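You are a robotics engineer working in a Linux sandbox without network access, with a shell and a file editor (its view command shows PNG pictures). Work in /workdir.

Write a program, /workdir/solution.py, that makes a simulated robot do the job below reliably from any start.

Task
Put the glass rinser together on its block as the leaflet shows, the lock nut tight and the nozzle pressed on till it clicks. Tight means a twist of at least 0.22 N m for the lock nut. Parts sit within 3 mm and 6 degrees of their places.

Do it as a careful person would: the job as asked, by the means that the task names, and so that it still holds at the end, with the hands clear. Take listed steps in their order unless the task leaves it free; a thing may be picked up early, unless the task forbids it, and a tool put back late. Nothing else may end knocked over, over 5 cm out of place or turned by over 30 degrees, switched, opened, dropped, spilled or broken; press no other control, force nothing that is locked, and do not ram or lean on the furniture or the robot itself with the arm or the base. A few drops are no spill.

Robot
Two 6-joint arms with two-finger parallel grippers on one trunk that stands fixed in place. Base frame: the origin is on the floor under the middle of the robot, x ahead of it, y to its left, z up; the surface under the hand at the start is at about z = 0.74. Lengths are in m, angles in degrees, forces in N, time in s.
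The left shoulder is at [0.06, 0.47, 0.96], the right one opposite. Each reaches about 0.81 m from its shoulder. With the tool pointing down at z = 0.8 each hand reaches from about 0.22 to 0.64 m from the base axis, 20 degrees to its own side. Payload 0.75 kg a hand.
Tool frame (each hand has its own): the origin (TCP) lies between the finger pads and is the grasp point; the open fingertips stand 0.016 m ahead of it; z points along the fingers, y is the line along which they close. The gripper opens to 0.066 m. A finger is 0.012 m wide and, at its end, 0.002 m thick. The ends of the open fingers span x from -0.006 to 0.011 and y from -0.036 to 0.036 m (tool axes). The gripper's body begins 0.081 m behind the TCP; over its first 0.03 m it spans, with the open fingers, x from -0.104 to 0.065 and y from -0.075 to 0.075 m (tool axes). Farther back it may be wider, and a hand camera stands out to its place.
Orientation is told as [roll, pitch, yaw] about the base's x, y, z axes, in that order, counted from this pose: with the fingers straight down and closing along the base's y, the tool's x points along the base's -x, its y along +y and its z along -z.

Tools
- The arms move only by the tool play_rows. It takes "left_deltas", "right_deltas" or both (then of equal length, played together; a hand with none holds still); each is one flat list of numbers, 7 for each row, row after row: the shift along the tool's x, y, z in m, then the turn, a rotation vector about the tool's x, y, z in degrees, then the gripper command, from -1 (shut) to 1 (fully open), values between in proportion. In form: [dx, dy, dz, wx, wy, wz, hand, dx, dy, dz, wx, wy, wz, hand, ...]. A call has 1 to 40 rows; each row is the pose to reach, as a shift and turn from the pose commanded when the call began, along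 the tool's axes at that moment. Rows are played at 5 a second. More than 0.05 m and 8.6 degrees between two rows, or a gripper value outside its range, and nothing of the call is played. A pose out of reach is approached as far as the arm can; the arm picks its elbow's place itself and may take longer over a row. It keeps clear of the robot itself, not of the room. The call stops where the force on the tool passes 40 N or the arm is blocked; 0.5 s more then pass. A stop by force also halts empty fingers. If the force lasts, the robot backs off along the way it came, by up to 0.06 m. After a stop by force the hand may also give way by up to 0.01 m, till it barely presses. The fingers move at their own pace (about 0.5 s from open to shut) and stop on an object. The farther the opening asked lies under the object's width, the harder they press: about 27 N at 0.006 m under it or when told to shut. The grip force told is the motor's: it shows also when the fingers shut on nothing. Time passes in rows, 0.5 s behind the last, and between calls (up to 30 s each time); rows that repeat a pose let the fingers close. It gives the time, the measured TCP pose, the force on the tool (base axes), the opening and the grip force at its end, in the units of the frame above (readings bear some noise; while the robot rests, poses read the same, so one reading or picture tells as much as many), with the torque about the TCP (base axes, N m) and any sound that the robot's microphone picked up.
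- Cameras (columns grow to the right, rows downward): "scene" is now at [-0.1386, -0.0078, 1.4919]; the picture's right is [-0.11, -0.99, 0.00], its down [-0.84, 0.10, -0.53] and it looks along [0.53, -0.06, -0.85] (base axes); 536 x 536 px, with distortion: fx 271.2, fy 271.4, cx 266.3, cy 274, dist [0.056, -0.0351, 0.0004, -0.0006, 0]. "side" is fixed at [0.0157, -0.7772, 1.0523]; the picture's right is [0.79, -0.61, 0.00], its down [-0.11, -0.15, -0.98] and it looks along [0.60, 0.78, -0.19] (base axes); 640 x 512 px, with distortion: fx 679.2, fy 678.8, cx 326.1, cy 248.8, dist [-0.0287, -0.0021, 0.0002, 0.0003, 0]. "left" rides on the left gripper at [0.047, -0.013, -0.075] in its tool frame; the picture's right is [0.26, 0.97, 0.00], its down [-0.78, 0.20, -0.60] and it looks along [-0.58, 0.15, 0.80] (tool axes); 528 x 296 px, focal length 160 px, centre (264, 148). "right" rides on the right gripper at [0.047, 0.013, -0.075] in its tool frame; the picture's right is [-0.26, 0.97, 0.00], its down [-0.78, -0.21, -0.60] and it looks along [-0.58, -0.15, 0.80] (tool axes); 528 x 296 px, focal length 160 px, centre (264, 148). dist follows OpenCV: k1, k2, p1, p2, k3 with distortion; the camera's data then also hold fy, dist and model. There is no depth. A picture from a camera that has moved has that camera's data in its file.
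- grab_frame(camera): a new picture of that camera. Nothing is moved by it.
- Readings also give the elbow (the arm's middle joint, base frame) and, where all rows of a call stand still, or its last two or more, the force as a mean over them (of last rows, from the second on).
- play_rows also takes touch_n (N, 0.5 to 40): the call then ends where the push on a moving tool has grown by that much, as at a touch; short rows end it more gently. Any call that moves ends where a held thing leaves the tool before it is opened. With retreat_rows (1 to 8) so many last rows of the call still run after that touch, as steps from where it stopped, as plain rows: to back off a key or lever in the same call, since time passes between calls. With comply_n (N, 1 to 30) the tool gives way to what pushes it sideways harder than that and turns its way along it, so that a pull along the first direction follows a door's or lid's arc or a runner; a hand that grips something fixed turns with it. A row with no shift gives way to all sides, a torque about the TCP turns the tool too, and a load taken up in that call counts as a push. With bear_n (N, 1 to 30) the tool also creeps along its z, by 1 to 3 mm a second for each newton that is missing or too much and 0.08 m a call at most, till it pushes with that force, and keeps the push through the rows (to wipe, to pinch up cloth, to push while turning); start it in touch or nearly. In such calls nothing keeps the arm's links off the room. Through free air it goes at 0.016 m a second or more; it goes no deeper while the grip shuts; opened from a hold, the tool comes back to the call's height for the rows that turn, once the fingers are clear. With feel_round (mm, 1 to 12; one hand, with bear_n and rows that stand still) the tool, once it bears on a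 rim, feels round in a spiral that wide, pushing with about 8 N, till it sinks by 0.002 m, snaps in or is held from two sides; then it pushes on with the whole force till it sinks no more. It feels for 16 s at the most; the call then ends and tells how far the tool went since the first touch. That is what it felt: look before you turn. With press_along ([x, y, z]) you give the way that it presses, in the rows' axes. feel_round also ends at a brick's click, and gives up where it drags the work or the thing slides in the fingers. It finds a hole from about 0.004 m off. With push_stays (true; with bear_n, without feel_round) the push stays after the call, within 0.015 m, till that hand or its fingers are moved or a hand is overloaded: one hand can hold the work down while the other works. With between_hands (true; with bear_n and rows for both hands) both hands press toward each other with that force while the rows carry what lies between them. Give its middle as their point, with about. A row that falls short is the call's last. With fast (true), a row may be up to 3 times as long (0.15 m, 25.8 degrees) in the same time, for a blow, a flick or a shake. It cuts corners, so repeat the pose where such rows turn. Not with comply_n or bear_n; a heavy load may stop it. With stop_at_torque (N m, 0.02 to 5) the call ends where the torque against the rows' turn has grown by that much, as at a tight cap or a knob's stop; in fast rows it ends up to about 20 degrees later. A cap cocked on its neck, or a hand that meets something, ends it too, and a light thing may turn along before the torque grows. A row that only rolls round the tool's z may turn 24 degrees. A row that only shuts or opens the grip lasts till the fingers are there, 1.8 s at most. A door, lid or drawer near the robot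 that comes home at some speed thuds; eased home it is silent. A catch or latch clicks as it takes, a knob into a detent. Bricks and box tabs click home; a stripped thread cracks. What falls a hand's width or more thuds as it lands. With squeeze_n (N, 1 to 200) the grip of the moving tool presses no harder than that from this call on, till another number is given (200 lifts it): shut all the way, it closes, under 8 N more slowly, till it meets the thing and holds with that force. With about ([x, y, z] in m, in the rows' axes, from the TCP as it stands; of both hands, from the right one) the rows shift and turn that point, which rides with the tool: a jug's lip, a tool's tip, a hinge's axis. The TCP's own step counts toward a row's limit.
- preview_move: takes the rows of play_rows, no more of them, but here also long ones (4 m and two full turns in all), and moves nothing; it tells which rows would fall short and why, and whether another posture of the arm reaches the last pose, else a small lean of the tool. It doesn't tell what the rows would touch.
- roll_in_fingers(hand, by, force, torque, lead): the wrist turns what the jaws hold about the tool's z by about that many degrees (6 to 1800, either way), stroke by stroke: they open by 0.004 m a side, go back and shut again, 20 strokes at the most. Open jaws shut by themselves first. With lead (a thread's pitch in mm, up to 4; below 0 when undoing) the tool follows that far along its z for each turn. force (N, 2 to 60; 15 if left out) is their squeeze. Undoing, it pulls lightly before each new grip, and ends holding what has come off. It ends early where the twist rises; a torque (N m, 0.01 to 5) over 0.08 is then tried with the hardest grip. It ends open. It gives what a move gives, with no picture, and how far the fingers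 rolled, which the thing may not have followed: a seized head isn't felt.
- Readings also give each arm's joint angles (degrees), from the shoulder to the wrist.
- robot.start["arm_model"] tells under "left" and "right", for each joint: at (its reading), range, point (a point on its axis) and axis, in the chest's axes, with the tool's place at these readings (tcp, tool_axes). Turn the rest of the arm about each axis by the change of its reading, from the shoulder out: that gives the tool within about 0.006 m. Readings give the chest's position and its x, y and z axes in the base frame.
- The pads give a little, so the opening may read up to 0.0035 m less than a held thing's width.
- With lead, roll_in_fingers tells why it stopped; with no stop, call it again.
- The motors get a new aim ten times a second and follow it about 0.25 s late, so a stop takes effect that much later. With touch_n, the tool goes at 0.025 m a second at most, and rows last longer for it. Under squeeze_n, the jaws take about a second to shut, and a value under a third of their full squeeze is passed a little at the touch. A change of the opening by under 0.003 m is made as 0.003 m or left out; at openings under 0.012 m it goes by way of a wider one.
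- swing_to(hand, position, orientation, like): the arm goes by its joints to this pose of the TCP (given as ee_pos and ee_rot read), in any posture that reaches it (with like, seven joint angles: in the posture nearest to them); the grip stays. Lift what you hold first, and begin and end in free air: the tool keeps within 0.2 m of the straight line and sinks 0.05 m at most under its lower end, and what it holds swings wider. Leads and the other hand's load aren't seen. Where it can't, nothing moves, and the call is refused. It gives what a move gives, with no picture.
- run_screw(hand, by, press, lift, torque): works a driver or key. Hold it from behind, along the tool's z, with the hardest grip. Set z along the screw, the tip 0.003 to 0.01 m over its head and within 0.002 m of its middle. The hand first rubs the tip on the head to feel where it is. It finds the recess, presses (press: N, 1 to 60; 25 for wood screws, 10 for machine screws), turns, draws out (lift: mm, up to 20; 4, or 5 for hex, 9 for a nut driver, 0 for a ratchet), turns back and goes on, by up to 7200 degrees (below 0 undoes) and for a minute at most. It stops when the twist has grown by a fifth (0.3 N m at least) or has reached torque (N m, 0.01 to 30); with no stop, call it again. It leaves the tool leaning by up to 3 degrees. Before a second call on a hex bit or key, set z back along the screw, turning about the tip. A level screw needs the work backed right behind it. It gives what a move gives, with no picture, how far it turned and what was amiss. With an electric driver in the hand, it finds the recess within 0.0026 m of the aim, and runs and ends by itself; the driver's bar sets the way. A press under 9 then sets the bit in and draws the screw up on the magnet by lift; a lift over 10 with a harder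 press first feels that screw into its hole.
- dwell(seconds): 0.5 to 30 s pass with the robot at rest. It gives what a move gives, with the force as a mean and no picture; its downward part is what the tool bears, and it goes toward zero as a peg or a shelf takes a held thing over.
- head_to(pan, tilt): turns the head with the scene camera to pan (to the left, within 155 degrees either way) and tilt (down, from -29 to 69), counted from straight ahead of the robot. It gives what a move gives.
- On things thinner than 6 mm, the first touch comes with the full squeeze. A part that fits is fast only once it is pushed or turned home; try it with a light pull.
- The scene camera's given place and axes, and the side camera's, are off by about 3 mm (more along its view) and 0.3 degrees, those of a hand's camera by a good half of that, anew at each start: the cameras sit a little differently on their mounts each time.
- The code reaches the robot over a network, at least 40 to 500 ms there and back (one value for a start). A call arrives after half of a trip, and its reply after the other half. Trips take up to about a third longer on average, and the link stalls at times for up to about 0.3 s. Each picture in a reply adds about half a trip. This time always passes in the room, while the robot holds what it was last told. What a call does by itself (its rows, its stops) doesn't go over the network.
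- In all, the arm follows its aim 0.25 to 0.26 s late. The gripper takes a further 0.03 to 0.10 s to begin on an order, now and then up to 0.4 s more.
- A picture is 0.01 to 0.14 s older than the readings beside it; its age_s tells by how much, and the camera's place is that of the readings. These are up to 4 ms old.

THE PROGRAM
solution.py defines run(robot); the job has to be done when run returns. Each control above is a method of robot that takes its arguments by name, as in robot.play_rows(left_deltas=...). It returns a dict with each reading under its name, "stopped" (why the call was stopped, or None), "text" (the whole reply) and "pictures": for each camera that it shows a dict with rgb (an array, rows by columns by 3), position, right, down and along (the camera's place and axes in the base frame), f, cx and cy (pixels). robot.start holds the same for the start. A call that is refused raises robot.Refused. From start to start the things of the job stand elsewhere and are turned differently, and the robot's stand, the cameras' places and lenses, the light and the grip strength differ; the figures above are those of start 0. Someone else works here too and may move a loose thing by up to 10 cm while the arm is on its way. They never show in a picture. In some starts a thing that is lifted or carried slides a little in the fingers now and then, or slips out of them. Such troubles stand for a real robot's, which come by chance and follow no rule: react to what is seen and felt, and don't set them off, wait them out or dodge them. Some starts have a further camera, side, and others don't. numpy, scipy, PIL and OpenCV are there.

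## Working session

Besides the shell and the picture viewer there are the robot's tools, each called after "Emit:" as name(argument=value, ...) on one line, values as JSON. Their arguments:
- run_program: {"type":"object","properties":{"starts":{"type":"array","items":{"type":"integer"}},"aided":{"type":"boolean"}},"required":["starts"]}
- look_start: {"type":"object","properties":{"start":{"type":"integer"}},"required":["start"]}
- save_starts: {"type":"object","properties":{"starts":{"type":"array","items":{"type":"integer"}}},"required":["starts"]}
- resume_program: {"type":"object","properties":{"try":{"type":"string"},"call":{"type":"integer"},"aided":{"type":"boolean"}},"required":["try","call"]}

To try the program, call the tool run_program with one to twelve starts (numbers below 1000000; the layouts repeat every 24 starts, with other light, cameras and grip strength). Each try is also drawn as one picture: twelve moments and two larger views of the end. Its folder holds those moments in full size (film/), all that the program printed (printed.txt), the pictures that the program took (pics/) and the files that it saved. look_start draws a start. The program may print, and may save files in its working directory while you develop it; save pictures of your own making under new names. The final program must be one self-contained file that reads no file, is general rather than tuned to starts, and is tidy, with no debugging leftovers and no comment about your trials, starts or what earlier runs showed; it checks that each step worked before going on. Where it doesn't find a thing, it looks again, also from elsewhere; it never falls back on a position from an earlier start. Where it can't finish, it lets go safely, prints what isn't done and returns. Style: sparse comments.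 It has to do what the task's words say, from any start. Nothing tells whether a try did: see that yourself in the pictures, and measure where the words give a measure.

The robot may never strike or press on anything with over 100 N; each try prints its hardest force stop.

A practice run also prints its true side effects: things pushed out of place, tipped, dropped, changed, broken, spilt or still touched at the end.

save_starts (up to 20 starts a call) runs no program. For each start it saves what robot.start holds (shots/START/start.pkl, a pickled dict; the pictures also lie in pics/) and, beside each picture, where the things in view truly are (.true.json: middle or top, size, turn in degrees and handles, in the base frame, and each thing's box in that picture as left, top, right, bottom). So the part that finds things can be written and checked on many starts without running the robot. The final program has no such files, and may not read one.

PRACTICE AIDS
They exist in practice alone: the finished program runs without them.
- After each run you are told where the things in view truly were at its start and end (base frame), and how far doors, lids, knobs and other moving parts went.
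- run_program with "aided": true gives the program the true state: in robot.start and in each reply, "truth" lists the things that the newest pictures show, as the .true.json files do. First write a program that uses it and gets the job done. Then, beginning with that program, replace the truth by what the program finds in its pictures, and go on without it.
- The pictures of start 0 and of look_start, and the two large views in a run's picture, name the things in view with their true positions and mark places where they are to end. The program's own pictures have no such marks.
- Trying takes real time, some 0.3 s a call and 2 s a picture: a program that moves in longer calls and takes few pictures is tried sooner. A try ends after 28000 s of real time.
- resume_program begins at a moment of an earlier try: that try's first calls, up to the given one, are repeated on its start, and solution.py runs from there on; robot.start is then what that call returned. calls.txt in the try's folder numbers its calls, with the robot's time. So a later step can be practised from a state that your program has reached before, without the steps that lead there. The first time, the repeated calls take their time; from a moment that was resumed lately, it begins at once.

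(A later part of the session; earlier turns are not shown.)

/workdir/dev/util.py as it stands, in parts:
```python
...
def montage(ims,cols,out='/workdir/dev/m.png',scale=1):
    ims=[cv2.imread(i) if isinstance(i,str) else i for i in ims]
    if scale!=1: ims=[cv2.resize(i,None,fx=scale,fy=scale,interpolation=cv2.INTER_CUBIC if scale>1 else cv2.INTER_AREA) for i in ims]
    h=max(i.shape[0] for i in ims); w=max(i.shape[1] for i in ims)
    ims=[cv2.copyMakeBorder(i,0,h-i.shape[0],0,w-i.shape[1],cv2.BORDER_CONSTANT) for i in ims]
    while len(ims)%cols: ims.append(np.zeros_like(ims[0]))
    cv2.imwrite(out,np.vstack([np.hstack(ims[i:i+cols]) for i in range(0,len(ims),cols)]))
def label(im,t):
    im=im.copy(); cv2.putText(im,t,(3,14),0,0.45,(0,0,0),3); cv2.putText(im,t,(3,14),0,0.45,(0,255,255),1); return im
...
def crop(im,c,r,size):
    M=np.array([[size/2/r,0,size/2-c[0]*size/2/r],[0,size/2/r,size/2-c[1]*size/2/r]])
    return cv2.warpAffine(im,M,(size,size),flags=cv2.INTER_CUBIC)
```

Emit:
run_program(starts=[150,151,152,153,154,155,156,157,158,159,160,161], aided=false)

```text
start 150: the program ran to its end; ended at 1477 s after 591 calls; force stops 0; side effects: none; picture: runs/056_start150/film.png
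truly, at the start (base frame, m): holding block middle [0.492, 0.081, 0.76], turned -92.0 degrees; valve body middle [0.458, 0.235, 0.769], turned -90.0 degrees; valve ball middle [0.645, 0.462, 0.746], turned 81.0 degrees; valve spring middle [0.647, 0.293, 0.753], turned 119.0 degrees; plunger middle [0.419, 0.438, 0.767], turned 61.0 degrees; rubber seal middle [0.538, 0.307, 0.755], turned -90.0 degrees; drip dish middle [0.593, -0.165, 0.754], turned -90.0 degrees; fibre washer middle [0.538, 0.229, 0.754], turned -90.0 degrees; rubber boot middle [0.472, 0.462, 0.748], turned 42.0 degrees; press star middle [0.472, -0.073, 0.76], turned -90.0 degrees; lock nut middle [0.619, 0.404, 0.75], turned 137.0 degrees; spray nozzle middle [0.463, -0.185, 0.756], turned -90.0 degrees; parts tray middle [0.538, -0.125, 0.751], turned -90.0 degrees; parts tray middle [0.538, 0.305, 0.748], turned -90.0 degrees
truly, at the end (base frame, m): holding block middle [0.49, 0.071, 0.76], turned -98.0 degrees; valve body middle [0.49, 0.071, 0.791], turned -99.0 degrees; valve ball middle [0.49, 0.07, 0.776], turned 9.0 degrees; valve spring middle [0.489, 0.071, 0.791], turned 33.0 degrees; plunger middle [0.489, 0.072, 0.827], turned 3.0 degrees; rubber seal middle [0.49, 0.071, 0.798], turned -145.0 degrees; drip dish middle [0.49, 0.07, 0.81], turned -36.0 degrees; fibre washer middle [0.49, 0.072, 0.805], turned -69.0 degrees; rubber boot middle [0.489, 0.071, 0.827], turned -22.0 degrees; press star middle [0.491, 0.071, 0.84], turned -35.0 degrees; lock nut middle [0.49, 0.071, 0.813], turned 141.0 degrees; spray nozzle middle [0.488, 0.073, 0.856], turned -50.0 degrees; parts tray middle [0.538, 0.305, 0.748], turned -90.0 degrees; parts tray middle [0.538, -0.125, 0.751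], turned -90.0 degrees
The rinser is together: the lock nut took 0.36 N m and the nozzle clicked.

start 151: the program ran to its end; ended at 1279 s after 587 calls; force stops 0; side effects: none; picture: runs/056_start151/film.png
truly, at the start (base frame, m): holding block middle [0.487, -0.058, 0.76], turned -83.0 degrees; valve body middle [0.423, 0.098, 0.769], turned -154.0 degrees; valve spring middle [0.458, 0.299, 0.746], turned 175.0 degrees; plunger middle [0.417, 0.243, 0.771], turned -34.0 degrees; rubber seal middle [0.538, 0.157, 0.755], turned -90.0 degrees; drip dish middle [0.598, -0.307, 0.754], turned -89.0 degrees; fibre washer middle [0.538, 0.079, 0.754], turned -90.0 degrees; rubber boot middle [0.537, 0.317, 0.748], turned 24.0 degrees; press star middle [0.475, -0.218, 0.76], turned -89.0 degrees; lock nut middle [0.449, 0.182, 0.75], turned -9.0 degrees; spray nozzle middle [0.468, -0.33, 0.756], turned -89.0 degrees; parts tray middle [0.538, 0.155, 0.748], turned -90.0 degrees; parts tray middle [0.542, -0.268, 0.751], turned -89.0 degrees
truly, at the end (base frame, m): holding block middle [0.48, -0.043, 0.76], turned -75.0 degrees; valve body middle [0.479, -0.043, 0.791], turned -135.0 degrees; plunger middle [0.479, -0.044, 0.827], turned -87.0 degrees; rubber seal middle [0.479, -0.043, 0.798], turned -74.0 degrees; drip dish middle [0.479, -0.043, 0.81], turned -43.0 degrees; fibre washer middle [0.479, -0.043, 0.805], turned -61.0 degrees; rubber boot middle [0.479, -0.043, 0.827], turned -12.0 degrees; press star middle [0.482, -0.047, 0.84], turned -30.0 degrees; lock nut middle [0.479, -0.043, 0.813], turned -23.0 degrees; spray nozzle middle [0.479, -0.045, 0.856], turned -46.0 degrees; parts tray middle [0.542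, -0.268, 0.751], turned -89.0 degrees; parts tray middle [0.538, 0.155, 0.748], turned -90.0 degrees
The rinser is together: the lock nut took 0.34 N m and the nozzle clicked.

start 152: the program ran to its end; ended at 1232 s after 585 calls; force stops 0; side effects: none; picture: runs/056_start152/film.png
truly, at the start (base frame, m): holding block middle [0.503, 0.034, 0.76], turned -92.0 degrees; valve body middle [0.394, 0.426, 0.765], turned -122.0 degrees; valve ball middle [0.487, 0.283, 0.75], turned 151.0 degrees; valve spring middle [0.647, 0.247, 0.753], turned 39.0 degrees; plunger middle [0.508, 0.332, 0.771], turned -113.0 degrees; rubber seal middle [0.538, 0.257, 0.755], turned -90.0 degrees; drip dish middle [0.594, -0.215, 0.754], turned -85.0 degrees; fibre washer middle [0.538, 0.179, 0.754], turned -90.0 degrees; rubber boot middle [0.592, 0.331, 0.752], turned 14.0 degrees; press star middle [0.466, -0.135, 0.76], turned -85.0 degrees; lock nut middle [0.647, 0.3, 0.75], turned -84.0 degrees; spray nozzle middle [0.466, -0.247, 0.756], turned -85.0 degrees; parts tray middle [0.536, -0.18, 0.751], turned -85.0 degrees; parts tray middle [0.538, 0.255, 0.748], turned -90.0 degrees
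truly, at the end (base frame, m): holding block middle [0.498, 0.02, 0.76], turned -87.0 degrees; valve body middle [0.498, 0.02, 0.791], turned -148.0 degrees; valve ball middle [0.499, 0.021, 0.776], turned 108.0 degrees; valve spring middle [0.498, 0.02, 0.791], turned 23.0 degrees; plunger middle [0.497, 0.02, 0.827], turned -148.0 degrees; rubber seal middle [0.497, 0.021, 0.798], turned -151.0 degrees; drip dish middle [0.497, 0.02, 0.81], turned -49.0 degrees; fibre washer middle [0.497, 0.02, 0.805], turned -65.0 degrees; rubber boot middle [0.497, 0.02, 0.827], turned -22.0 degrees; press star middle [0.493, 0.017, 0.839], turned -133.0 degrees; lock nut middle [0.498, 0.02, 0.813], turned -149.0 degrees; spray nozzle middle [0.495, 0.019, 0.856], turned -53.0 degrees; parts tray middle [0.538, 0.255, 0.748], turned -90.0 degrees; parts tray middle [0.536, -0.18, 0.751], turned -85.0 degrees
The rinser is together: the lock nut took 0.31 N m and the nozzle clicked.

start 153: the program ran to its end; ended at 1213 s after 581 calls; force stops 0; side effects: none; picture: runs/056_start153/film.png
truly, at the start (base frame, m): holding block middle [0.511, 0.03, 0.76], turned -87.0 degrees; valve body middle [0.432, 0.182, 0.769], turned 122.0 degrees; valve ball middle [0.409, 0.425, 0.746], turned 173.0 degrees; plunger middle [0.594, 0.193, 0.771], turned 133.0 degrees; rubber seal middle [0.538, 0.257, 0.755], turned -90.0 degrees; drip dish middle [0.593, -0.215, 0.754], turned -90.0 degrees; fibre washer middle [0.538, 0.179, 0.754], turned -90.0 degrees; rubber boot middle [0.478, 0.338, 0.752], turned -138.0 degrees; press star middle [0.472, -0.123, 0.76], turned -90.0 degrees; lock nut middle [0.601, 0.293, 0.75], turned -41.0 degrees;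 spray nozzle middle [0.463, -0.235, 0.756], turned -90.0 degrees; parts tray middle [0.538, -0.175, 0.751], turned -90.0 degrees; parts tray middle [0.538, 0.255, 0.748], turned -90.0 degrees
truly, at the end (base frame, m): holding block middle [0.506, 0.016, 0.76], turned -84.0 degrees; valve body middle [0.506, 0.016, 0.791], turned 95.0 degrees; valve ball middle [0.507, 0.016, 0.776], turned 125.0 degrees; plunger middle [0.504, 0.016, 0.827], turned 95.0 degrees; rubber seal middle [0.506, 0.017, 0.798], turned -154.0 degrees; drip dish middle [0.505, 0.016, 0.81], turned -55.0 degrees; fibre washer middle [0.505, 0.016, 0.805], turned -64.0 degrees; rubber boot middle [0.504, 0.016, 0.827], turned 137.0 degrees; press star middle [0.506, 0.013, 0.84], turned -32.0 degrees; lock nut middle [0.506, 0.016, 0.813], turned -94.0 degrees; spray nozzle middle [0.503, 0.015, 0.856], turned -60.0 degrees; parts tray middle [0.538, 0.255, 0.748], turned -90.0 degrees; parts tray middle [0.538, -0.175, 0.751], turned -90.0 degrees
The rinser is together: the lock nut took 0.36 N m and the nozzle clicked.

start 154: the program ran to its end; ended at 1204 s after 590 calls; force stops 0; side effects: none; picture: runs/056_start154/film.png
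truly, at the start (base frame, m): holding block middle [0.489, 0.084, 0.76], turned -92.0 degrees; valve body middle [0.431, 0.257, 0.769], turned -171.0 degrees; valve ball middle [0.413, 0.333, 0.75], turned -90.0 degrees; valve spring middle [0.479, 0.352, 0.753], turned -136.0 degrees; plunger middle [0.466, 0.438, 0.767], turned -138.0 degrees; rubber seal middle [0.538, 0.307, 0.755], turned -90.0 degrees; drip dish middle [0.593, -0.165, 0.754], turned -90.0 degrees; fibre washer middle [0.538, 0.229, 0.754], turned -90.0 degrees; rubber boot middle [0.606, 0.311, 0.752], turned -24.0 degrees; press star middle [0.472, -0.073, 0.76], turned -90.0 degrees; lock nut middle [0.568, 0.406, 0.75], turned 163.0 degrees; spray nozzle middle [0.463, -0.185, 0.756], turned -90.0 degrees; parts tray middle [0.538, 0.305, 0.748], turned -90.0 degrees; parts tray middle [0.538, -0.125, 0.751], turned -90.0 degrees
truly, at the end (base frame, m): holding block middle [0.487, 0.074, 0.76], turned -86.0 degrees; valve body middle [0.486, 0.074, 0.791], turned 153.0 degrees; valve ball middle [0.487, 0.075, 0.776], turned -159.0 degrees; valve spring middle [0.486, 0.074, 0.791], turned -169.0 degrees; plunger middle [0.485, 0.074, 0.827], turned 160.0 degrees; rubber seal middle [0.487, 0.075, 0.798], turned -153.0 degrees; drip dish middle [0.486, 0.075, 0.81], turned -33.0 degrees; fibre washer middle [0.486, 0.075, 0.805], turned -65.0 degrees; rubber boot middle [0.486, 0.074, 0.824], turned -29.0 degrees; press star middle [0.486, 0.07, 0.84], turned -71.0 degrees; lock nut middle [0.486, 0.074, 0.813], turned 8.0 degrees; spray nozzle middle [0.484, 0.073, 0.856], turned -50.0 degrees; parts tray middle [0.537, 0.305, 0.748], turned -90.0 degrees; parts tray middle [0.539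, -0.125, 0.751], turned -90.0 degrees
The rinser is together: the lock nut took 0.37 N m and the nozzle clicked.

start 155: the program ran to its end; ended at 1355 s after 589 calls; force stops 0; side effects: none; picture: runs/056_start155/film.png
truly, at the start (base frame, m): holding block middle [0.513, -0.01, 0.76], turned -90.0 degrees; valve body middle [0.643, 0.174, 0.769], turned 122.0 degrees; valve spring middle [0.637, 0.304, 0.753], turned 44.0 degrees; plunger middle [0.574, 0.272, 0.771], turned 20.0 degrees; rubber seal middle [0.538, 0.207, 0.755], turned -90.0 degrees; drip dish middle [0.588, -0.26, 0.754], turned -86.0 degrees; fibre washer middle [0.538, 0.129, 0.754], turned -90.0 degrees; rubber boot middle [0.475, 0.312, 0.752], turned -155.0 degrees; press star middle [0.461, -0.177, 0.76], turned -86.0 degrees; lock nut middle [0.607, 0.365, 0.746], turned 61.0 degrees; spray nozzle middle [0.46, -0.289, 0.756], turned -86.0 degrees; parts tray middle [0.531, -0.224, 0.751], turned -86.0 degrees; parts tray middle [0.538, 0.205, 0.748], turned -90.0 degrees
truly, at the end (base frame, m): holding block middle [0.505, 0.004, 0.76], turned -96.0 degrees; valve body middle [0.505, 0.004, 0.791], turned 83.0 degrees; valve spring middle [0.506, 0.005, 0.791], turned 77.0 degrees; plunger middle [0.504, 0.003, 0.827], turned 7.0 degrees; rubber seal middle [0.504, 0.004, 0.798], turned -147.0 degrees; drip dish middle [0.505, 0.004, 0.81], turned -51.0 degrees; fibre washer middle [0.505, 0.004, 0.805], turned -61.0 degrees; rubber boot middle [0.505, 0.004, 0.824], turned -103.0 degrees; press star middle [0.507, 0.001, 0.84], turned -33.0 degrees; lock nut middle [0.505, 0.004, 0.813], turned 5.0 degrees; spray nozzle middle [0.504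, 0.002, 0.856], turned -49.0 degrees; parts tray middle [0.531, -0.224, 0.751], turned -86.0 degrees; parts tray middle [0.536, 0.205, 0.748], turned -90.0 degrees
The rinser is together: the lock nut took 0.36 N m and the nozzle clicked.

start 156: the program ran to its end; ended at 1244 s after 575 calls; force stops 0; side effects: none; picture: runs/056_start156/film.png
truly, at the start (base frame, m): holding block middle [0.496, -0.068, 0.76], turned -85.0 degrees; valve body middle [0.454, 0.323, 0.765], turned -111.0 degrees; valve ball middle [0.492, 0.159, 0.75], turned 134.0 degrees; valve spring middle [0.563, 0.229, 0.753], turned 156.0 degrees; plunger middle [0.527, 0.314, 0.767], turned 16.0 degrees; rubber seal middle [0.538, 0.157, 0.755], turned -90.0 degrees; drip dish middle [0.593, -0.315, 0.754], turned -90.0 degrees; fibre washer middle [0.538, 0.079, 0.754], turned -90.0 degrees; rubber boot middle [0.511, 0.259, 0.752], turned -90.0 degrees; press star middle [0.472, -0.223, 0.76], turned -90.0 degrees; lock nut middle [0.648, 0.216, 0.75], turned 85.0 degrees; spray nozzle middle [0.463, -0.335, 0.756], turned -90.0 degrees; parts tray middle [0.538, 0.155, 0.748], turned -90.0 degrees; parts tray middle [0.538, -0.275, 0.751], turned -90.0 degrees
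truly, at the end (base frame, m): holding block middle [0.49, -0.053, 0.76], turned -88.0 degrees; valve body middle [0.49, -0.053, 0.791], turned -148.0 degrees; valve ball middle [0.49, -0.052, 0.776], turned 103.0 degrees; valve spring middle [0.49, -0.052, 0.791], turned 111.0 degrees; plunger middle [0.489, -0.053, 0.827], turned -34.0 degrees; rubber seal middle [0.49, -0.052, 0.798], turned -148.0 degrees; drip dish middle [0.489, -0.053, 0.81], turned -50.0 degrees; fibre washer middle [0.489, -0.052, 0.805], turned -60.0 degrees; rubber boot middle [0.489, -0.053, 0.827], turned -60.0 degrees; press star middle [0.486, -0.057, 0.839], turned -129.0 degrees; lock nut middle [0.49, -0.053, 0.813], turned 30.0 degrees; spray nozzle middle [0.487, -0.054, 0.856], turned -116.0 degrees; parts tray middle [0.538, -0.275, 0.751], turned -90.0 degrees; parts tray middle [0.538, 0.155, 0.748], turned -90.0 degrees
The rinser is together: the lock nut took 0.34 N m and the nozzle clicked.

start 157: the program ran to its end; ended at 1344 s after 591 calls; force stops 0; side effects: none; picture: runs/056_start157/film.png
truly, at the start (base frame, m): holding block middle [0.489, -0.062, 0.76], turned -81.0 degrees; valve body middle [0.403, 0.316, 0.765], turned 1.0 degrees; valve ball middle [0.453, 0.308, 0.746], turned -164.0 degrees; valve spring middle [0.416, 0.249, 0.753], turned 47.0 degrees; plunger middle [0.547, 0.323, 0.767], turned -56.0 degrees; rubber seal middle [0.538, 0.157, 0.755], turned -90.0 degrees; drip dish middle [0.593, -0.315, 0.754], turned -90.0 degrees; fibre washer middle [0.538, 0.079, 0.754], turned -90.0 degrees; rubber boot middle [0.486, 0.225, 0.752], turned 43.0 degrees; press star middle [0.472, -0.223, 0.76], turned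 -90.0 degrees; lock nut middle [0.61, 0.133, 0.75], turned -108.0 degrees; spray nozzle middle [0.463, -0.335, 0.756], turned -90.0 degrees; parts tray middle [0.538, -0.275, 0.751], turned -90.0 degrees; parts tray middle [0.538, 0.155, 0.748], turned -90.0 degrees
truly, at the end (base frame, m): holding block middle [0.486, -0.051, 0.76], turned -83.0 degrees; valve body middle [0.485, -0.051, 0.791], turned -24.0 degrees; valve ball middle [0.486, -0.052, 0.776], turned 165.0 degrees; valve spring middle [0.486, -0.051, 0.791], turned 10.0 degrees; plunger middle [0.485, -0.05, 0.827], turned -83.0 degrees; rubber seal middle [0.485, -0.051, 0.798], turned -147.0 degrees; drip dish middle [0.485, -0.051, 0.81], turned -50.0 degrees; fibre washer middle [0.485, -0.051, 0.805], turned -59.0 degrees; rubber boot middle [0.484, -0.051, 0.827], turned 24.0 degrees; press star middle [0.487, -0.051, 0.84], turned -30.0 degrees; lock nut middle [0.485, -0.051, 0.813], turned -139.0 degrees; spray nozzle middle [0.484, -0.049, 0.856], turned -42.0 degrees; parts tray middle [0.538, -0.275, 0.751], turned -90.0 degrees; parts tray middle [0.538, 0.155, 0.748], turned -90.0 degrees
The rinser is together: the lock nut took 0.37 N m and the nozzle clicked.

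start 158: the program ran to its end; ended at 1397 s after 572 calls; force stops 0; side effects: none; picture: runs/056_start158/film.png
truly, at the start (base frame, m): holding block middle [0.498, 0.085, 0.76], turned -93.0 degrees; valve body middle [0.452, 0.253, 0.769], turned -61.0 degrees; valve ball middle [0.586, 0.354, 0.75], turned -179.0 degrees; valve spring middle [0.62, 0.327, 0.753], turned -69.0 degrees; plunger middle [0.648, 0.457, 0.747], turned 178.0 degrees; rubber seal middle [0.538, 0.307, 0.755], turned -90.0 degrees; drip dish middle [0.585, -0.163, 0.754], turned -89.0 degrees; fibre washer middle [0.538, 0.229, 0.754], turned -90.0 degrees; rubber boot middle [0.503, 0.378, 0.752], turned 155.0 degrees; press star middle [0.462, -0.074, 0.76], turned -89.0 degrees; lock nut middle [0.639, 0.28, 0.75], turned 101.0 degrees; spray nozzle middle [0.456, -0.186, 0.756], turned -89.0 degrees; parts tray middle [0.529, -0.124, 0.751], turned -89.0 degrees
truly, at the end (base frame, m): holding block middle [0.495, 0.073, 0.76], turned -94.0 degrees; valve body middle [0.495, 0.073, 0.791], turned -94.0 degrees; valve ball middle [0.496, 0.072, 0.776], turned 117.0 degrees; valve spring middle [0.495, 0.073, 0.791], turned -101.0 degrees; plunger middle [0.493, 0.073, 0.827], turned -85.0 degrees; rubber seal middle [0.495, 0.072, 0.798], turned -159.0 degrees; drip dish middle [0.495, 0.072, 0.81], turned -13.0 degrees; fibre washer middle [0.495, 0.072, 0.805], turned -68.0 degrees; rubber boot middle [0.494, 0.072, 0.827], turned 103.0 degrees; press star middle [0.493, 0.069, 0.84], turned -76.0 degrees; lock nut middle [0.495, 0.073, 0.813], turned 46.0 degrees; spray nozzle middle [0.492, 0.073, 0.856], turned -53.0 degrees; parts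 tray middle [0.538, 0.305, 0.748], turned -90.0 degrees; parts tray middle [0.536, -0.131, 0.751], turned -88.0 degrees
The rinser is together: the lock nut took 0.35 N m and the nozzle clicked.

start 159: the program ran to its end; ended at 1568 s after 636 calls; force stops 0; side effects: none; picture: runs/056_start159/film.png
truly, at the start (base frame, m): holding block middle [0.487, -0.057, 0.76], turned -90.0 degrees; valve body middle [0.458, 0.323, 0.765], turned -132.0 degrees; valve ball middle [0.605, 0.219, 0.75], turned 35.0 degrees; valve spring middle [0.52, 0.262, 0.753], turned 34.0 degrees; plunger middle [0.64, 0.323, 0.767], turned -133.0 degrees; rubber seal middle [0.538, 0.157, 0.755], turned -90.0 degrees; drip dish middle [0.583, -0.326, 0.754], turned -96.0 degrees; fibre washer middle [0.538, 0.079, 0.754], turned -90.0 degrees; rubber boot middle [0.624, 0.09, 0.752], turned -174.0 degrees; press star middle [0.471, -0.223, 0.76], turned -96.0 degrees; lock nut middle [0.55, 0.311, 0.746], turned 80.0 degrees; spray nozzle middle [0.451, -0.333, 0.756], turned -96.0 degrees; parts tray middle [0.538, 0.155, 0.748], turned -90.0 degrees; parts tray middle [0.532, -0.281, 0.751], turned -96.0 degrees
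truly, at the end (base frame, m): holding block middle [0.484, -0.046, 0.76], turned -87.0 degrees; valve body middle [0.483, -0.046, 0.791], turned -147.0 degrees; valve ball middle [0.484, -0.045, 0.776], turned -26.0 degrees; valve spring middle [0.483, -0.046, 0.791], turned 54.0 degrees; plunger middle [0.483, -0.047, 0.827], turned 166.0 degrees; rubber seal middle [0.483, -0.046, 0.798], turned -147.0 degrees; drip dish middle [0.483, -0.046, 0.81], turned -50.0 degrees; fibre washer middle [0.482, -0.046, 0.805], turned -60.0 degrees; rubber boot middle [0.483, -0.047, 0.824], turned 115.0 degrees; press star middle [0.485, -0.05, 0.839], turned -28.0 degrees; lock nut middle [0.483, -0.046, 0.813], turned 43.0 degrees; spray nozzle middle [0.482, -0.049, 0.856], turned -43.0 degrees; parts tray middle [0.532, -0.281, 0.751], turned -96.0 degrees; parts tray middle [0.538, 0.155, 0.748], turned -90.0 degrees
The rinser is together: the lock nut took 0.36 N m and the nozzle clicked.

start 160: the program ran to its end; ended at 1485 s after 689 calls; force stops 0; side effects: none; picture: runs/056_start160/film.png
truly, at the start (base frame, m): holding block middle [0.581, 0.037, 0.76], turned 169.0 degrees; valve body middle [0.578, 0.417, 0.765], turned 160.0 degrees; valve spring middle [0.491, 0.226, 0.753], turned -122.0 degrees; plunger middle [0.425, 0.327, 0.771], turned -116.0 degrees; rubber seal middle [0.538, 0.257, 0.755], turned -90.0 degrees; drip dish middle [0.593, -0.215, 0.754], turned -90.0 degrees; fibre washer middle [0.538, 0.179, 0.754], turned -90.0 degrees; rubber boot middle [0.58, 0.335, 0.752], turned 145.0 degrees; press star middle [0.472, -0.123, 0.76], turned -90.0 degrees; lock nut middle [0.62, 0.249, 0.75], turned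 170.0 degrees; spray nozzle middle [0.463, -0.235, 0.756], turned -90.0 degrees; parts tray middle [0.538, -0.175, 0.751], turned -90.0 degrees; parts tray middle [0.538, 0.255, 0.748], turned -90.0 degrees
truly, at the end (base frame, m): holding block middle [0.576, 0.018, 0.76], turned 170.0 degrees; valve body middle [0.575, 0.018, 0.791], turned 110.0 degrees; valve spring middle [0.576, 0.018, 0.791], turned -160.0 degrees; plunger middle [0.574, 0.018, 0.827], turned -160.0 degrees; rubber seal middle [0.575, 0.019, 0.798], turned -150.0 degrees; drip dish middle [0.575, 0.019, 0.81], turned -60.0 degrees; fibre washer middle [0.575, 0.019, 0.805], turned -70.0 degrees; rubber boot middle [0.574, 0.018, 0.827], turned 87.0 degrees; press star middle [0.571, 0.016, 0.839], turned -121.0 degrees; lock nut middle [0.575, 0.018, 0.813], turned 113.0 degrees; spray nozzle middle [0.573, 0.019, 0.856], turned -58.0 degrees; parts tray middle [0.537, 0.255, 0.748], turned -90.0 degrees; parts tray middle [0.538, -0.175, 0.751], turned -90.0 degrees
The rinser is together: the lock nut took 0.33 N m and the nozzle clicked.

start 161: the program ran to its end; ended at 1327 s after 630 calls; force stops 0; side effects: none; picture: runs/056_start161/film.png
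truly, at the start (base frame, m): holding block middle [0.503, -0.059, 0.76], turned -78.0 degrees; valve body middle [0.532, 0.326, 0.765], turned -85.0 degrees; valve ball middle [0.486, 0.089, 0.75], turned 75.0 degrees; valve spring middle [0.625, 0.262, 0.753], turned 5.0 degrees; plunger middle [0.663, 0.089, 0.771], turned -90.0 degrees; rubber seal middle [0.538, 0.157, 0.755], turned -90.0 degrees; drip dish middle [0.602, -0.32, 0.754], turned -91.0 degrees; fibre washer middle [0.538, 0.079, 0.754], turned -90.0 degrees; rubber boot middle [0.577, 0.254, 0.752], turned -125.0 degrees; press star middle [0.482, -0.227, 0.76], turned -91.0 degrees; lock nut middle [0.62, 0.161, 0.75], turned 137.0 degrees; spray nozzle middle [0.472, -0.338, 0.756], turned -91.0 degrees; parts tray middle [0.548, -0.279, 0.751], turned -91.0 degrees; parts tray middle [0.538, 0.155, 0.748], turned -90.0 degrees
truly, at the end (base frame, m): holding block middle [0.497, -0.048, 0.76], turned -80.0 degrees; valve body middle [0.496, -0.048, 0.791], turned -141.0 degrees; valve ball middle [0.495, -0.048, 0.776], turned 44.0 degrees; valve spring middle [0.497, -0.048, 0.791], turned 44.0 degrees; plunger middle [0.497, -0.047, 0.827], turned -76.0 degrees; rubber seal middle [0.497, -0.047, 0.798], turned -80.0 degrees; drip dish middle [0.496, -0.048, 0.81], turned -53.0 degrees; fibre washer middle [0.496, -0.048, 0.805], turned -63.0 degrees; rubber boot middle [0.497, -0.047, 0.827], turned -96.0 degrees; press star middle [0.495, -0.048, 0.84], turned -147.0 degrees; lock nut middle [0.496, -0.048, 0.813], turned 98.0 degrees; spray nozzle middle [0.498, -0.046, 0.856], turned -41.0 degrees; parts tray middle [0.548, -0.279, 0.751], turned -91.0 degrees; parts tray middle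 [0.538, 0.155, 0.748], turned -90.0 degrees
The rinser is together: the lock nut took 0.33 N m and the nozzle clicked.
```

```bash
cd /workdir; ls runs/056_start154; ls runs/056_start154/pics | tail -6; ls runs/056_start154/film | head -30; cat dev/boot.py; cat dev/flats.py; cd dev; python3 boot.py 052 | cut -c1-220; python3 boot.py 054 | cut -c1-220
```

```text
calls.txt
film
film.png
pics
printed.txt
solution.py
634_left.json
634_left.png
636_left.json
636_left.png
638_left.json
638_left.png
00_0s.png
01_40s.png
02_65s.png
03_143s.png
04_220s.png
05_281s.png
06_400s.png
07_506s.png
08_701s.png
09_968s.png
10_1079s.png
11_1204s.png
from util import *
for d in sorted(glob.glob(f'/workdir/runs/{sys.argv[1]}_start*')):
    run=os.path.basename(d); T={}; out=[]; last=None; lt=None
    for i,(n,k,r,note) in enumerate(load(run)):
        for t in r.get('truth',[]): T[t['name']]=t
        b=T.get('rubber boot'); u=T.get('lock nut')
        if n=='grab_frame' and b and u and .82<b['centre'][2]<.834 and abs(b['centre'][1]-u['centre'][1])<.004:
            key=(round(b['centre'][2]*1e3)-800,b['tilt'],int(wrap(b['yaw']-u['yaw'],36)))
            tag=note['tag'].rstrip('+')
            if last is None or key[0]!=last[0] or abs(key[1]-last[1])>2 or abs(key[2]-last[2])>2:
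                out.append(('' if tag==lt else tag[:6]+' ')+'%d/t%d/y%d/p%d'%(*key,T['plunger']['tilt'])); last=key; lt=tag
    if out: print(run[9:],' '.join(out[:9]))
from core import *
R={'nut':[],'boot':[]}
for d in sorted(glob.glob('/workdir/runs/0%s_start*'%(sys.argv[1] if len(sys.argv)>1 else '50'))):
    L=pickle.load(open(d+'/log.pkl','rb')); g={}
    st=pickle.load(open(d+'/states.pkl','rb'))
    if 'boot' not in st: continue
    K,_=state(os.path.basename(d),'boot')
    for i,e in enumerate(L):
        if e[1].get('squeeze_n')==7:
            r=e[2]; P=K['left'].tool(joints('left',read_pose(r,'left')))
            g.setdefault('nut' if r['left_grip_width']>.031 else 'boot',[]).append((np.degrees(np.arctan2(P[1,1],P[0,1])),r['left_grip_width']*1e3,r['left_finger_force'],i))
    for n,v in g.items():
        v=np.array(v)[-6:]; ys=[t['yaw'] for e in L[int(v[-1,3]):] for t in e[2].get('truth',[]) if NAMES.get(t['name'])==n][0]
        y0=[t['yaw'] for e in L[:int(v[0,3])] for t in e[2].get('truth',[]) if NAMES.get(t['name'])==n][-1]
        R[n].append((v,ys)); 
        if n=='boot': print(d[-4:],n,y0,ys,wrap(v[:,0]-ys+18,36).round(),v[:,1],v[:,2])
for n in R:
  for k in (0,.05,.1,.2,.3,.4):
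    E=[]
    for v,y in R[n]:
        w=v[:,1]+k*v[:,2]; z=np.mean((w.mean()-w)*np.exp(2j*np.pi*v[:,0]/36)); E.append(wrap(np.degrees(np.angle(z))/10-y+18,36))
    print(n,k,np.round(E,1),np.std(E).round(2))
126 boot_h 29/t4/y16/p5 27/t0/y-18/p4 star_h 27/t0/y-15/p6 nozzle 28/t3/y-11/p7 put_th 27/t0/y-13/p3
127 boot_h 30/t3/y16/p5 27/t0/y17/p4 star_h 27/t0/y-18/p4 nozzle 27/t3/y-18/p6 put_th 27/t0/y-18/p3
128 boot_h 31/t4/y-17/p5 27/t0/y-17/p5
129 boot_h 33/t4/y12/p3 26/t8/y13/p2 star_h 27/t7/y12/p2 put_th 27/t2/y11/p3
130 boot_h 32/t3/y17/p5 27/t0/y17/p5
131 boot_h 33/t3/y17/p4 26/t6/y15/p1 star_h 27/t6/y13/p2 nozzle 27/t1/y12/p4
132 boot_h 32/t5/y-18/p4 27/t0/y-18/p4 nozzle 27/t1/y17/p5
134 boot_h 31/t3/y17/p5 27/t0/y17/p4 star_h 27/t1/y-18/p4 nozzle 27/t2/y-15/p4
140 boot_h 32/t3/y-12/p3 27/t0/y-12/p3 nozzle 28/t4/y-14/p6 put_th 27/t0/y-13/p3
141 boot_h 33/t1/y17/p5 27/t0/y17/p4 put_th 27/t0/y14/p3
142 boot_h 31/t4/y17/p5 27/t3/y16/p2 star_h 27/t0/y16/p4
143 boot_h 31/t4/y-18/p3 27/t7/y-18/p1 star_h 27/t4/y17/p1 nozzle 27/t1/y16/p3 put_th 27/t3/y-18/p2
133 boot_h 32/t3/y15/p6 27/t0/y15/p4
136 boot_h 30/t3/y-18/p4 27/t0/y-18/p4 star_h 27/t0/y17/p3
137 boot_h 31/t4/y17/p4 27/t5/y-18/p1 put_th 27/t0/y-18/p4
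138 boot_h 33/t1/y16/p6 26/t6/y13/p1 star_h 27/t6/y11/p1 put_th 27/t0/y9/p3
139 boot_h 32/t3/y-17/p5 27/t0/y-17/p4
144 boot_h 27/t0/y17/p4 nozzle 27/t3/y15/p6 put_th 27/t0/y14/p3
145 boot_h 28/t4/y17/p2 27/t0/y17/p1
146 boot_h 30/t4/y-18/p3 27/t0/y-18/p3
147 boot_h 32/t3/y16/p5 27/t4/y-18/p1 star_h 27/t0/y-18/p3 nozzle 28/t3/y-18/p6 put_th 27/t0/y14/p3
148 boot_h 32/t3/y17/p5 27/t0/y-15/p4 nozzle 27/t3/y-16/p6 put_th 27/t0/y-15/p4
149 boot_h 30/t4/y15/p3 27/t0/y15/p2
```

```bash
cd /workdir/runs; cat 056_start154/pics/636_left.json | head -c 600; echo; for s in 154 155 159; do echo $s; ls 056_start$s/pics/*.png | sed 's/.*\///; s/.png//; s/_left/L/; s/_right/R/' | sort -n | tail -62 | tr '\n' ' '; echo; grep grab 056_start$s/calls.txt | tail -62 | awk '{printf "%s ", $1}'; echo; done
```

```text
{"position": [0.4383, 0.0966, 0.9783], "right": [0.4629, 0.8862, -0.02], "down": [0.691, -0.3467, 0.6343], "along": [0.5551, -0.3074, -0.7729], "f": 160.0, "cx": 264.0, "cy": 148.0, "age_s": 0.033}
154
347L 349L 351L 354L 356L 359L 367L 369L 373L 381L 388L 398L 409L 422L 465L 467L 469L 471L 474L 476L 499L 502L 504L 506L 519L 523L 525L 528R 530R 532R 535R 537R 539R 543R 546R 548R 550R 555R 557R 561R 563R 565R 567R 570R 572R 575R 578R 580R 582R 591R 593R 599R 601R 608R 610R 614R 624R 626R 632L 634L 636L 638L 
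307 309 311 314 316 318 326 328 332 339 346 355 366 378 420 422 424 426 428 430 453 456 458 460 472 476 478 481 483 485 487 489 491 495 498 500 502 507 509 513 515 517 519 521 523 526 529 531 533 542 544 550 552 559 561 565 574 576 582 584 586 588 
155
340L 350L 355L 357L 359L 361L 363L 365L 371L 374L 376L 378L 384L 386L 390L 399L 409L 421L 431L 443L 487L 489L 491L 493L 496L 498L 523L 526L 529L 531L 542L 546L 548L 551R 553R 555R 558R 560R 562R 568R 571R 573R 575R 579R 581R 585R 587R 589R 592R 594R 596R 598R 601R 603R 605R 616R 627L 629L 635R 637R 639R 641R 
297 307 311 313 315 317 319 321 326 329 331 333 339 341 345 353 363 374 384 395 438 440 442 444 446 448 473 476 478 480 491 495 497 500 502 504 506 508 510 516 519 521 523 527 529 533 535 537 539 541 543 545 548 550 552 563 573 575 581 583 585 587 
159
405L 412L 416L 418L 420L 422L 425L 427L 431L 434L 436L 438L 447L 449L 454L 464L 471L 479L 488L 501L 543L 545L 547L 549L 551L 553L 580L 583L 585L 587L 596L 601L 603L 606R 608R 610R 612R 614R 616R 618R 621R 623R 625R 631R 633R 637R 639R 641R 643R 645R 647R 649R 652R 654R 656R 666R 676L 678L 684R 686R 688R 691R 
358 365 369 371 373 375 377 379 383 386 388 390 399 401 405 415 422 429 438 450 491 493 495 497 499 501 527 530 532 534 543 547 549 552 554 556 558 560 562 564 567 569 571 576 578 582 584 586 588 590 592 594 597 599 601 610 620 622 628 630 632 634 
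```

```bash
cd /workdir/dev; python3 - <<'E'
from util import *
ims=[]
for s,fs in ((154,'476_left 499_left 519_left 525_left 548_right 557_right'),(155,'498_left 523_left 542_left 548_left 573_right 581_right'),(159,'553_left 580_left 596_left 603_left 625_right 633_right')):
    for f in fs.split():
        im=cv2.imread(f'/workdir/runs/056_start{s}/pics/{f}.png'); ims.append(label(crop(im,(264,125),75,250),f'{s} {f}'))
montage(ims,6)
E
sed -n 455,478p ../runs/056_start154/calls.txt | tr '\n' ';'
```

```text
455 957.6 s play_rows;456 957.7 s grab_frame;457 963.3 s play_rows;458 963.4 s grab_frame;459 964.6 s play_rows;460 964.7 s grab_frame;461 966.3 s play_rows;462 967.9 s play_rows;463 969.5 s play_rows;464 971.4 s play_rows;465 973.0 s play_rows;466 974.6 s play_rows;467 976.1 s play_rows;468 977.7 s play_rows;469 979.0 s play_rows;470 985.6 s play_rows;471 987.0 s play_rows;472 987.0 s grab_frame;473 988.5 s play_rows;474 990.2 s play_rows;475 992.6 s play_rows;476 992.6 s grab_frame;477 995.2 s play_rows;478 995.3 s grab_frame;
```

View /workdir/dev/m.png

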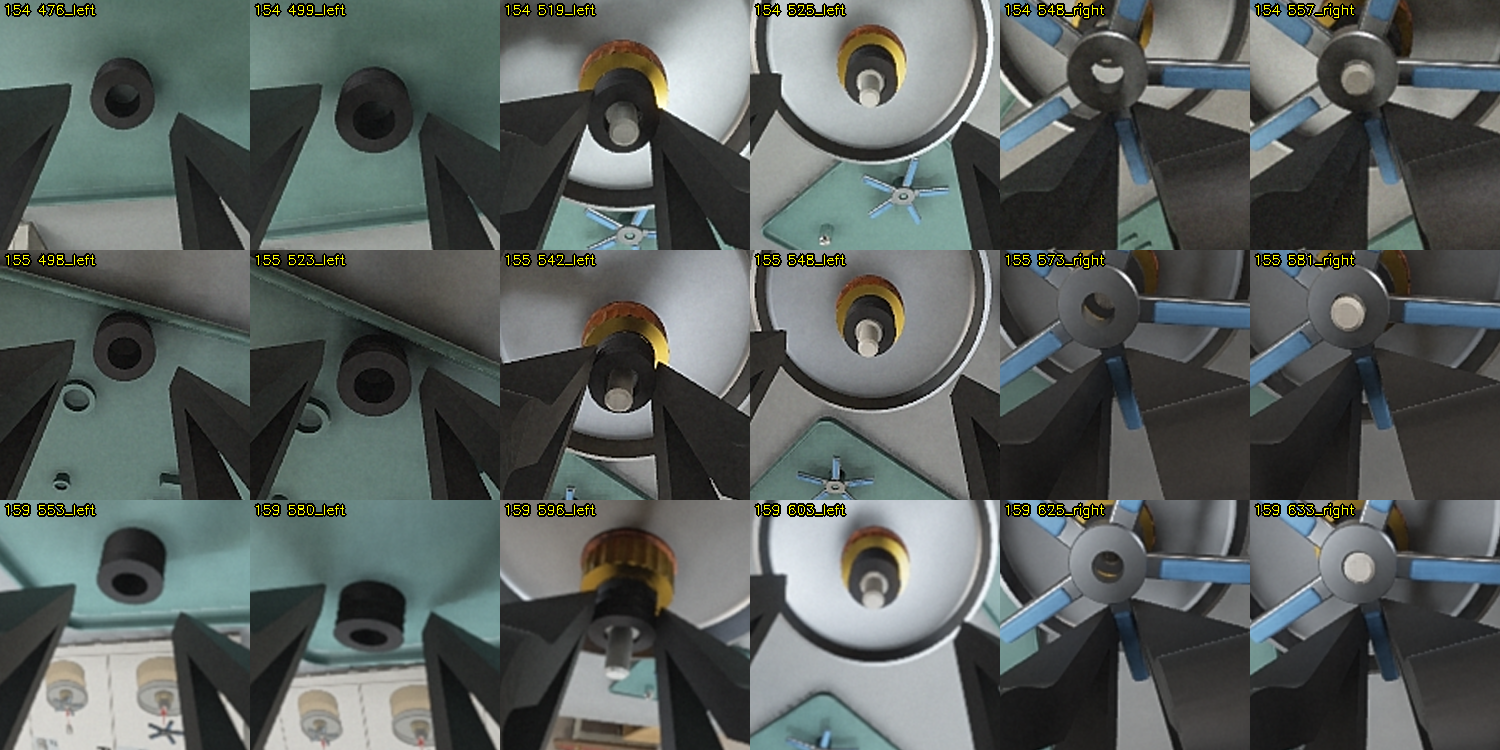

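```bash
cd /workdir; ls runs | tail -2; cat > solution.py <<'E'
def run(robot):
    for t in robot.grab_frame(camera='right')['truth']:
        if t['name'] in ('rubber boot', 'lock nut', 'plunger', 'press star', 'spray nozzle'):
            print(t['name'], t['centre'], t['yaw'], t['tilt'])
E
```

```text
056_start160
056_start161
```

Emit:
resume_program(try="056_start155", call=552, aided=true)

```text
start 155: the program ran to its end; ended at 1256 s after 1 calls; force stops 0; side effects: gr nozzle is still touched; picture: runs/057_start155/film.png
truly, at the start (base frame, m): holding block middle [0.513, -0.01, 0.76], turned -90.0 degrees; valve body middle [0.643, 0.174, 0.769], turned 122.0 degrees; valve spring middle [0.637, 0.304, 0.753], turned 44.0 degrees; plunger middle [0.574, 0.272, 0.771], turned 20.0 degrees; rubber seal middle [0.538, 0.207, 0.755], turned -90.0 degrees; drip dish middle [0.588, -0.26, 0.754], turned -86.0 degrees; fibre washer middle [0.538, 0.129, 0.754], turned -90.0 degrees; rubber boot middle [0.475, 0.312, 0.752], turned -155.0 degrees; press star middle [0.461, -0.177, 0.76], turned -86.0 degrees; lock nut middle [0.607, 0.365, 0.746], turned 61.0 degrees; spray nozzle middle [0.46, -0.289, 0.756], turned -86.0 degrees; parts tray middle [0.531, -0.224, 0.751], turned -86.0 degrees; parts tray middle [0.538, 0.205, 0.748], turned -90.0 degrees
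truly, at the end (base frame, m): holding block middle [0.336, 0.008, 0.76], turned -98.0 degrees; valve body middle [0.336, 0.008, 0.791], turned 79.0 degrees; valve spring middle [0.336, 0.009, 0.791], turned 69.0 degrees; plunger middle [0.337, 0.008, 0.827], turned -1.0 degrees; rubber seal middle [0.336, 0.009, 0.798], turned -151.0 degrees; drip dish middle [0.336, 0.009, 0.81], turned -55.0 degrees; fibre washer middle [0.336, 0.008, 0.805], turned -65.0 degrees; rubber boot middle [0.336, 0.008, 0.826], turned -114.0 degrees; press star middle [0.34, 0.006, 0.84], turned -41.0 degrees; lock nut middle [0.336, 0.008, 0.813], turned 1.0 degrees; spray nozzle middle [0.34, 0.006, 0.875], turned -56.0 degrees; parts tray middle [0.536, 0.205, 0.748], turned -90.0 degrees; parts tray middle [0.531, -0.224, 0.751], turned -86.0 degrees
plunger [0.337, 0.008, 0.827] -1.0 1
rubber boot [0.337, 0.008, 0.826] -114.0 6
press star [0.34, 0.006, 0.84] -41.0 1
lock nut [0.336, 0.008, 0.813] 1.0 0
spray nozzle [0.34, 0.006, 0.875] -56.0 1
```

Emit:
resume_program(try="056_start159", call=601, aided=true)

```text
start 159: the program ran to its end; ended at 1468 s after 1 calls; force stops 0; side effects: gr nozzle is still touched; gr boot does not stay where it was left; picture: runs/058_start159/film.png
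truly, at the start (base frame, m): holding block middle [0.487, -0.057, 0.76], turned -90.0 degrees; valve body middle [0.458, 0.323, 0.765], turned -132.0 degrees; valve ball middle [0.605, 0.219, 0.75], turned 35.0 degrees; valve spring middle [0.52, 0.262, 0.753], turned 34.0 degrees; plunger middle [0.64, 0.323, 0.767], turned -133.0 degrees; rubber seal middle [0.538, 0.157, 0.755], turned -90.0 degrees; drip dish middle [0.583, -0.326, 0.754], turned -96.0 degrees; fibre washer middle [0.538, 0.079, 0.754], turned -90.0 degrees; rubber boot middle [0.624, 0.09, 0.752], turned -174.0 degrees; press star middle [0.471, -0.223, 0.76], turned -96.0 degrees; lock nut middle [0.55, 0.311, 0.746], turned 80.0 degrees; spray nozzle middle [0.451, -0.333, 0.756], turned -96.0 degrees; parts tray middle [0.538, 0.155, 0.748], turned -90.0 degrees; parts tray middle [0.532, -0.281, 0.751], turned -96.0 degrees
truly, at the end (base frame, m): holding block middle [0.339, 0.001, 0.76], turned -89.0 degrees; valve body middle [0.339, 0.001, 0.791], turned -152.0 degrees; valve ball middle [0.339, 0.001, 0.776], turned -24.0 degrees; valve spring middle [0.338, 0.001, 0.791], turned 46.0 degrees; plunger middle [0.339, 0.0, 0.827], turned 159.0 degrees; rubber seal middle [0.339, 0.001, 0.798], turned -153.0 degrees; drip dish middle [0.339, 0.001, 0.81], turned -55.0 degrees; fibre washer middle [0.338, 0.001, 0.805], turned -65.0 degrees; rubber boot middle [0.339, 0.001, 0.826], turned 115.0 degrees; press star middle [0.342, -0.002, 0.84], turned -38.0 degrees; lock nut middle [0.339, 0.0, 0.813], turned 38.0 degrees; spray nozzle middle [0.34, -0.002, 0.875], turned -56.0 degrees; parts tray middle [0.538, 0.155, 0.748], turned -90.0 degrees; parts tray middle [0.532, -0.281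, 0.751], turned -96.0 degrees
plunger [0.339, 0.0, 0.827] 159.0 1
rubber boot [0.339, 0.001, 0.826] 116.0 6
press star [0.342, -0.002, 0.84] -38.0 1
lock nut [0.339, 0.0, 0.813] 38.0 0
spray nozzle [0.34, -0.002, 0.875] -56.0 1
```

Emit:
resume_program(try="056_start154", call=533, aided=true)

```text
start 154: the program ran to its end; ended at 1097 s after 1 calls; force stops 0; side effects: gr nozzle is still touched; picture: runs/059_start154/film.png
truly, at the start (base frame, m): holding block middle [0.489, 0.084, 0.76], turned -92.0 degrees; valve body middle [0.431, 0.257, 0.769], turned -171.0 degrees; valve ball middle [0.413, 0.333, 0.75], turned -90.0 degrees; valve spring middle [0.479, 0.352, 0.753], turned -136.0 degrees; plunger middle [0.466, 0.438, 0.767], turned -138.0 degrees; rubber seal middle [0.538, 0.307, 0.755], turned -90.0 degrees; drip dish middle [0.593, -0.165, 0.754], turned -90.0 degrees; fibre washer middle [0.538, 0.229, 0.754], turned -90.0 degrees; rubber boot middle [0.606, 0.311, 0.752], turned -24.0 degrees; press star middle [0.472, -0.073, 0.76], turned -90.0 degrees; lock nut middle [0.568, 0.406, 0.75], turned 163.0 degrees; spray nozzle middle [0.463, -0.185, 0.756], turned -90.0 degrees; parts tray middle [0.538, 0.305, 0.748], turned -90.0 degrees; parts tray middle [0.538, -0.125, 0.751], turned -90.0 degrees
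truly, at the end (base frame, m): holding block middle [0.343, 0.008, 0.76], turned -85.0 degrees; valve body middle [0.343, 0.008, 0.791], turned 151.0 degrees; valve ball middle [0.344, 0.008, 0.776], turned -147.0 degrees; valve spring middle [0.342, 0.008, 0.791], turned -178.0 degrees; plunger middle [0.343, 0.009, 0.827], turned 152.0 degrees; rubber seal middle [0.344, 0.009, 0.798], turned -154.0 degrees; drip dish middle [0.343, 0.009, 0.81], turned -35.0 degrees; fibre washer middle [0.343, 0.009, 0.805], turned -66.0 degrees; rubber boot middle [0.343, 0.009, 0.827], turned -47.0 degrees; press star middle [0.344, 0.005, 0.84], turned -84.0 degrees; lock nut middle [0.343, 0.008, 0.813], turned 7.0 degrees; spray nozzle middle [0.343, 0.007, 0.875], turned -60.0 degrees; parts tray middle [0.538, -0.125, 0.751], turned -90.0 degrees; parts tray middle [0.537, 0.305, 0.748], turned -90.0 degrees
plunger [0.343, 0.009, 0.827] 152.0 1
rubber boot [0.343, 0.009, 0.827] -47.0 6
press star [0.344, 0.005, 0.84] -84.0 1
lock nut [0.343, 0.008, 0.813] 7.0 0
spray nozzle [0.343, 0.007, 0.875] -60.0 1
```

```bash
cd /workdir; cp bak/056/solution_final.py solution.py
```

```text
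(no output)
```

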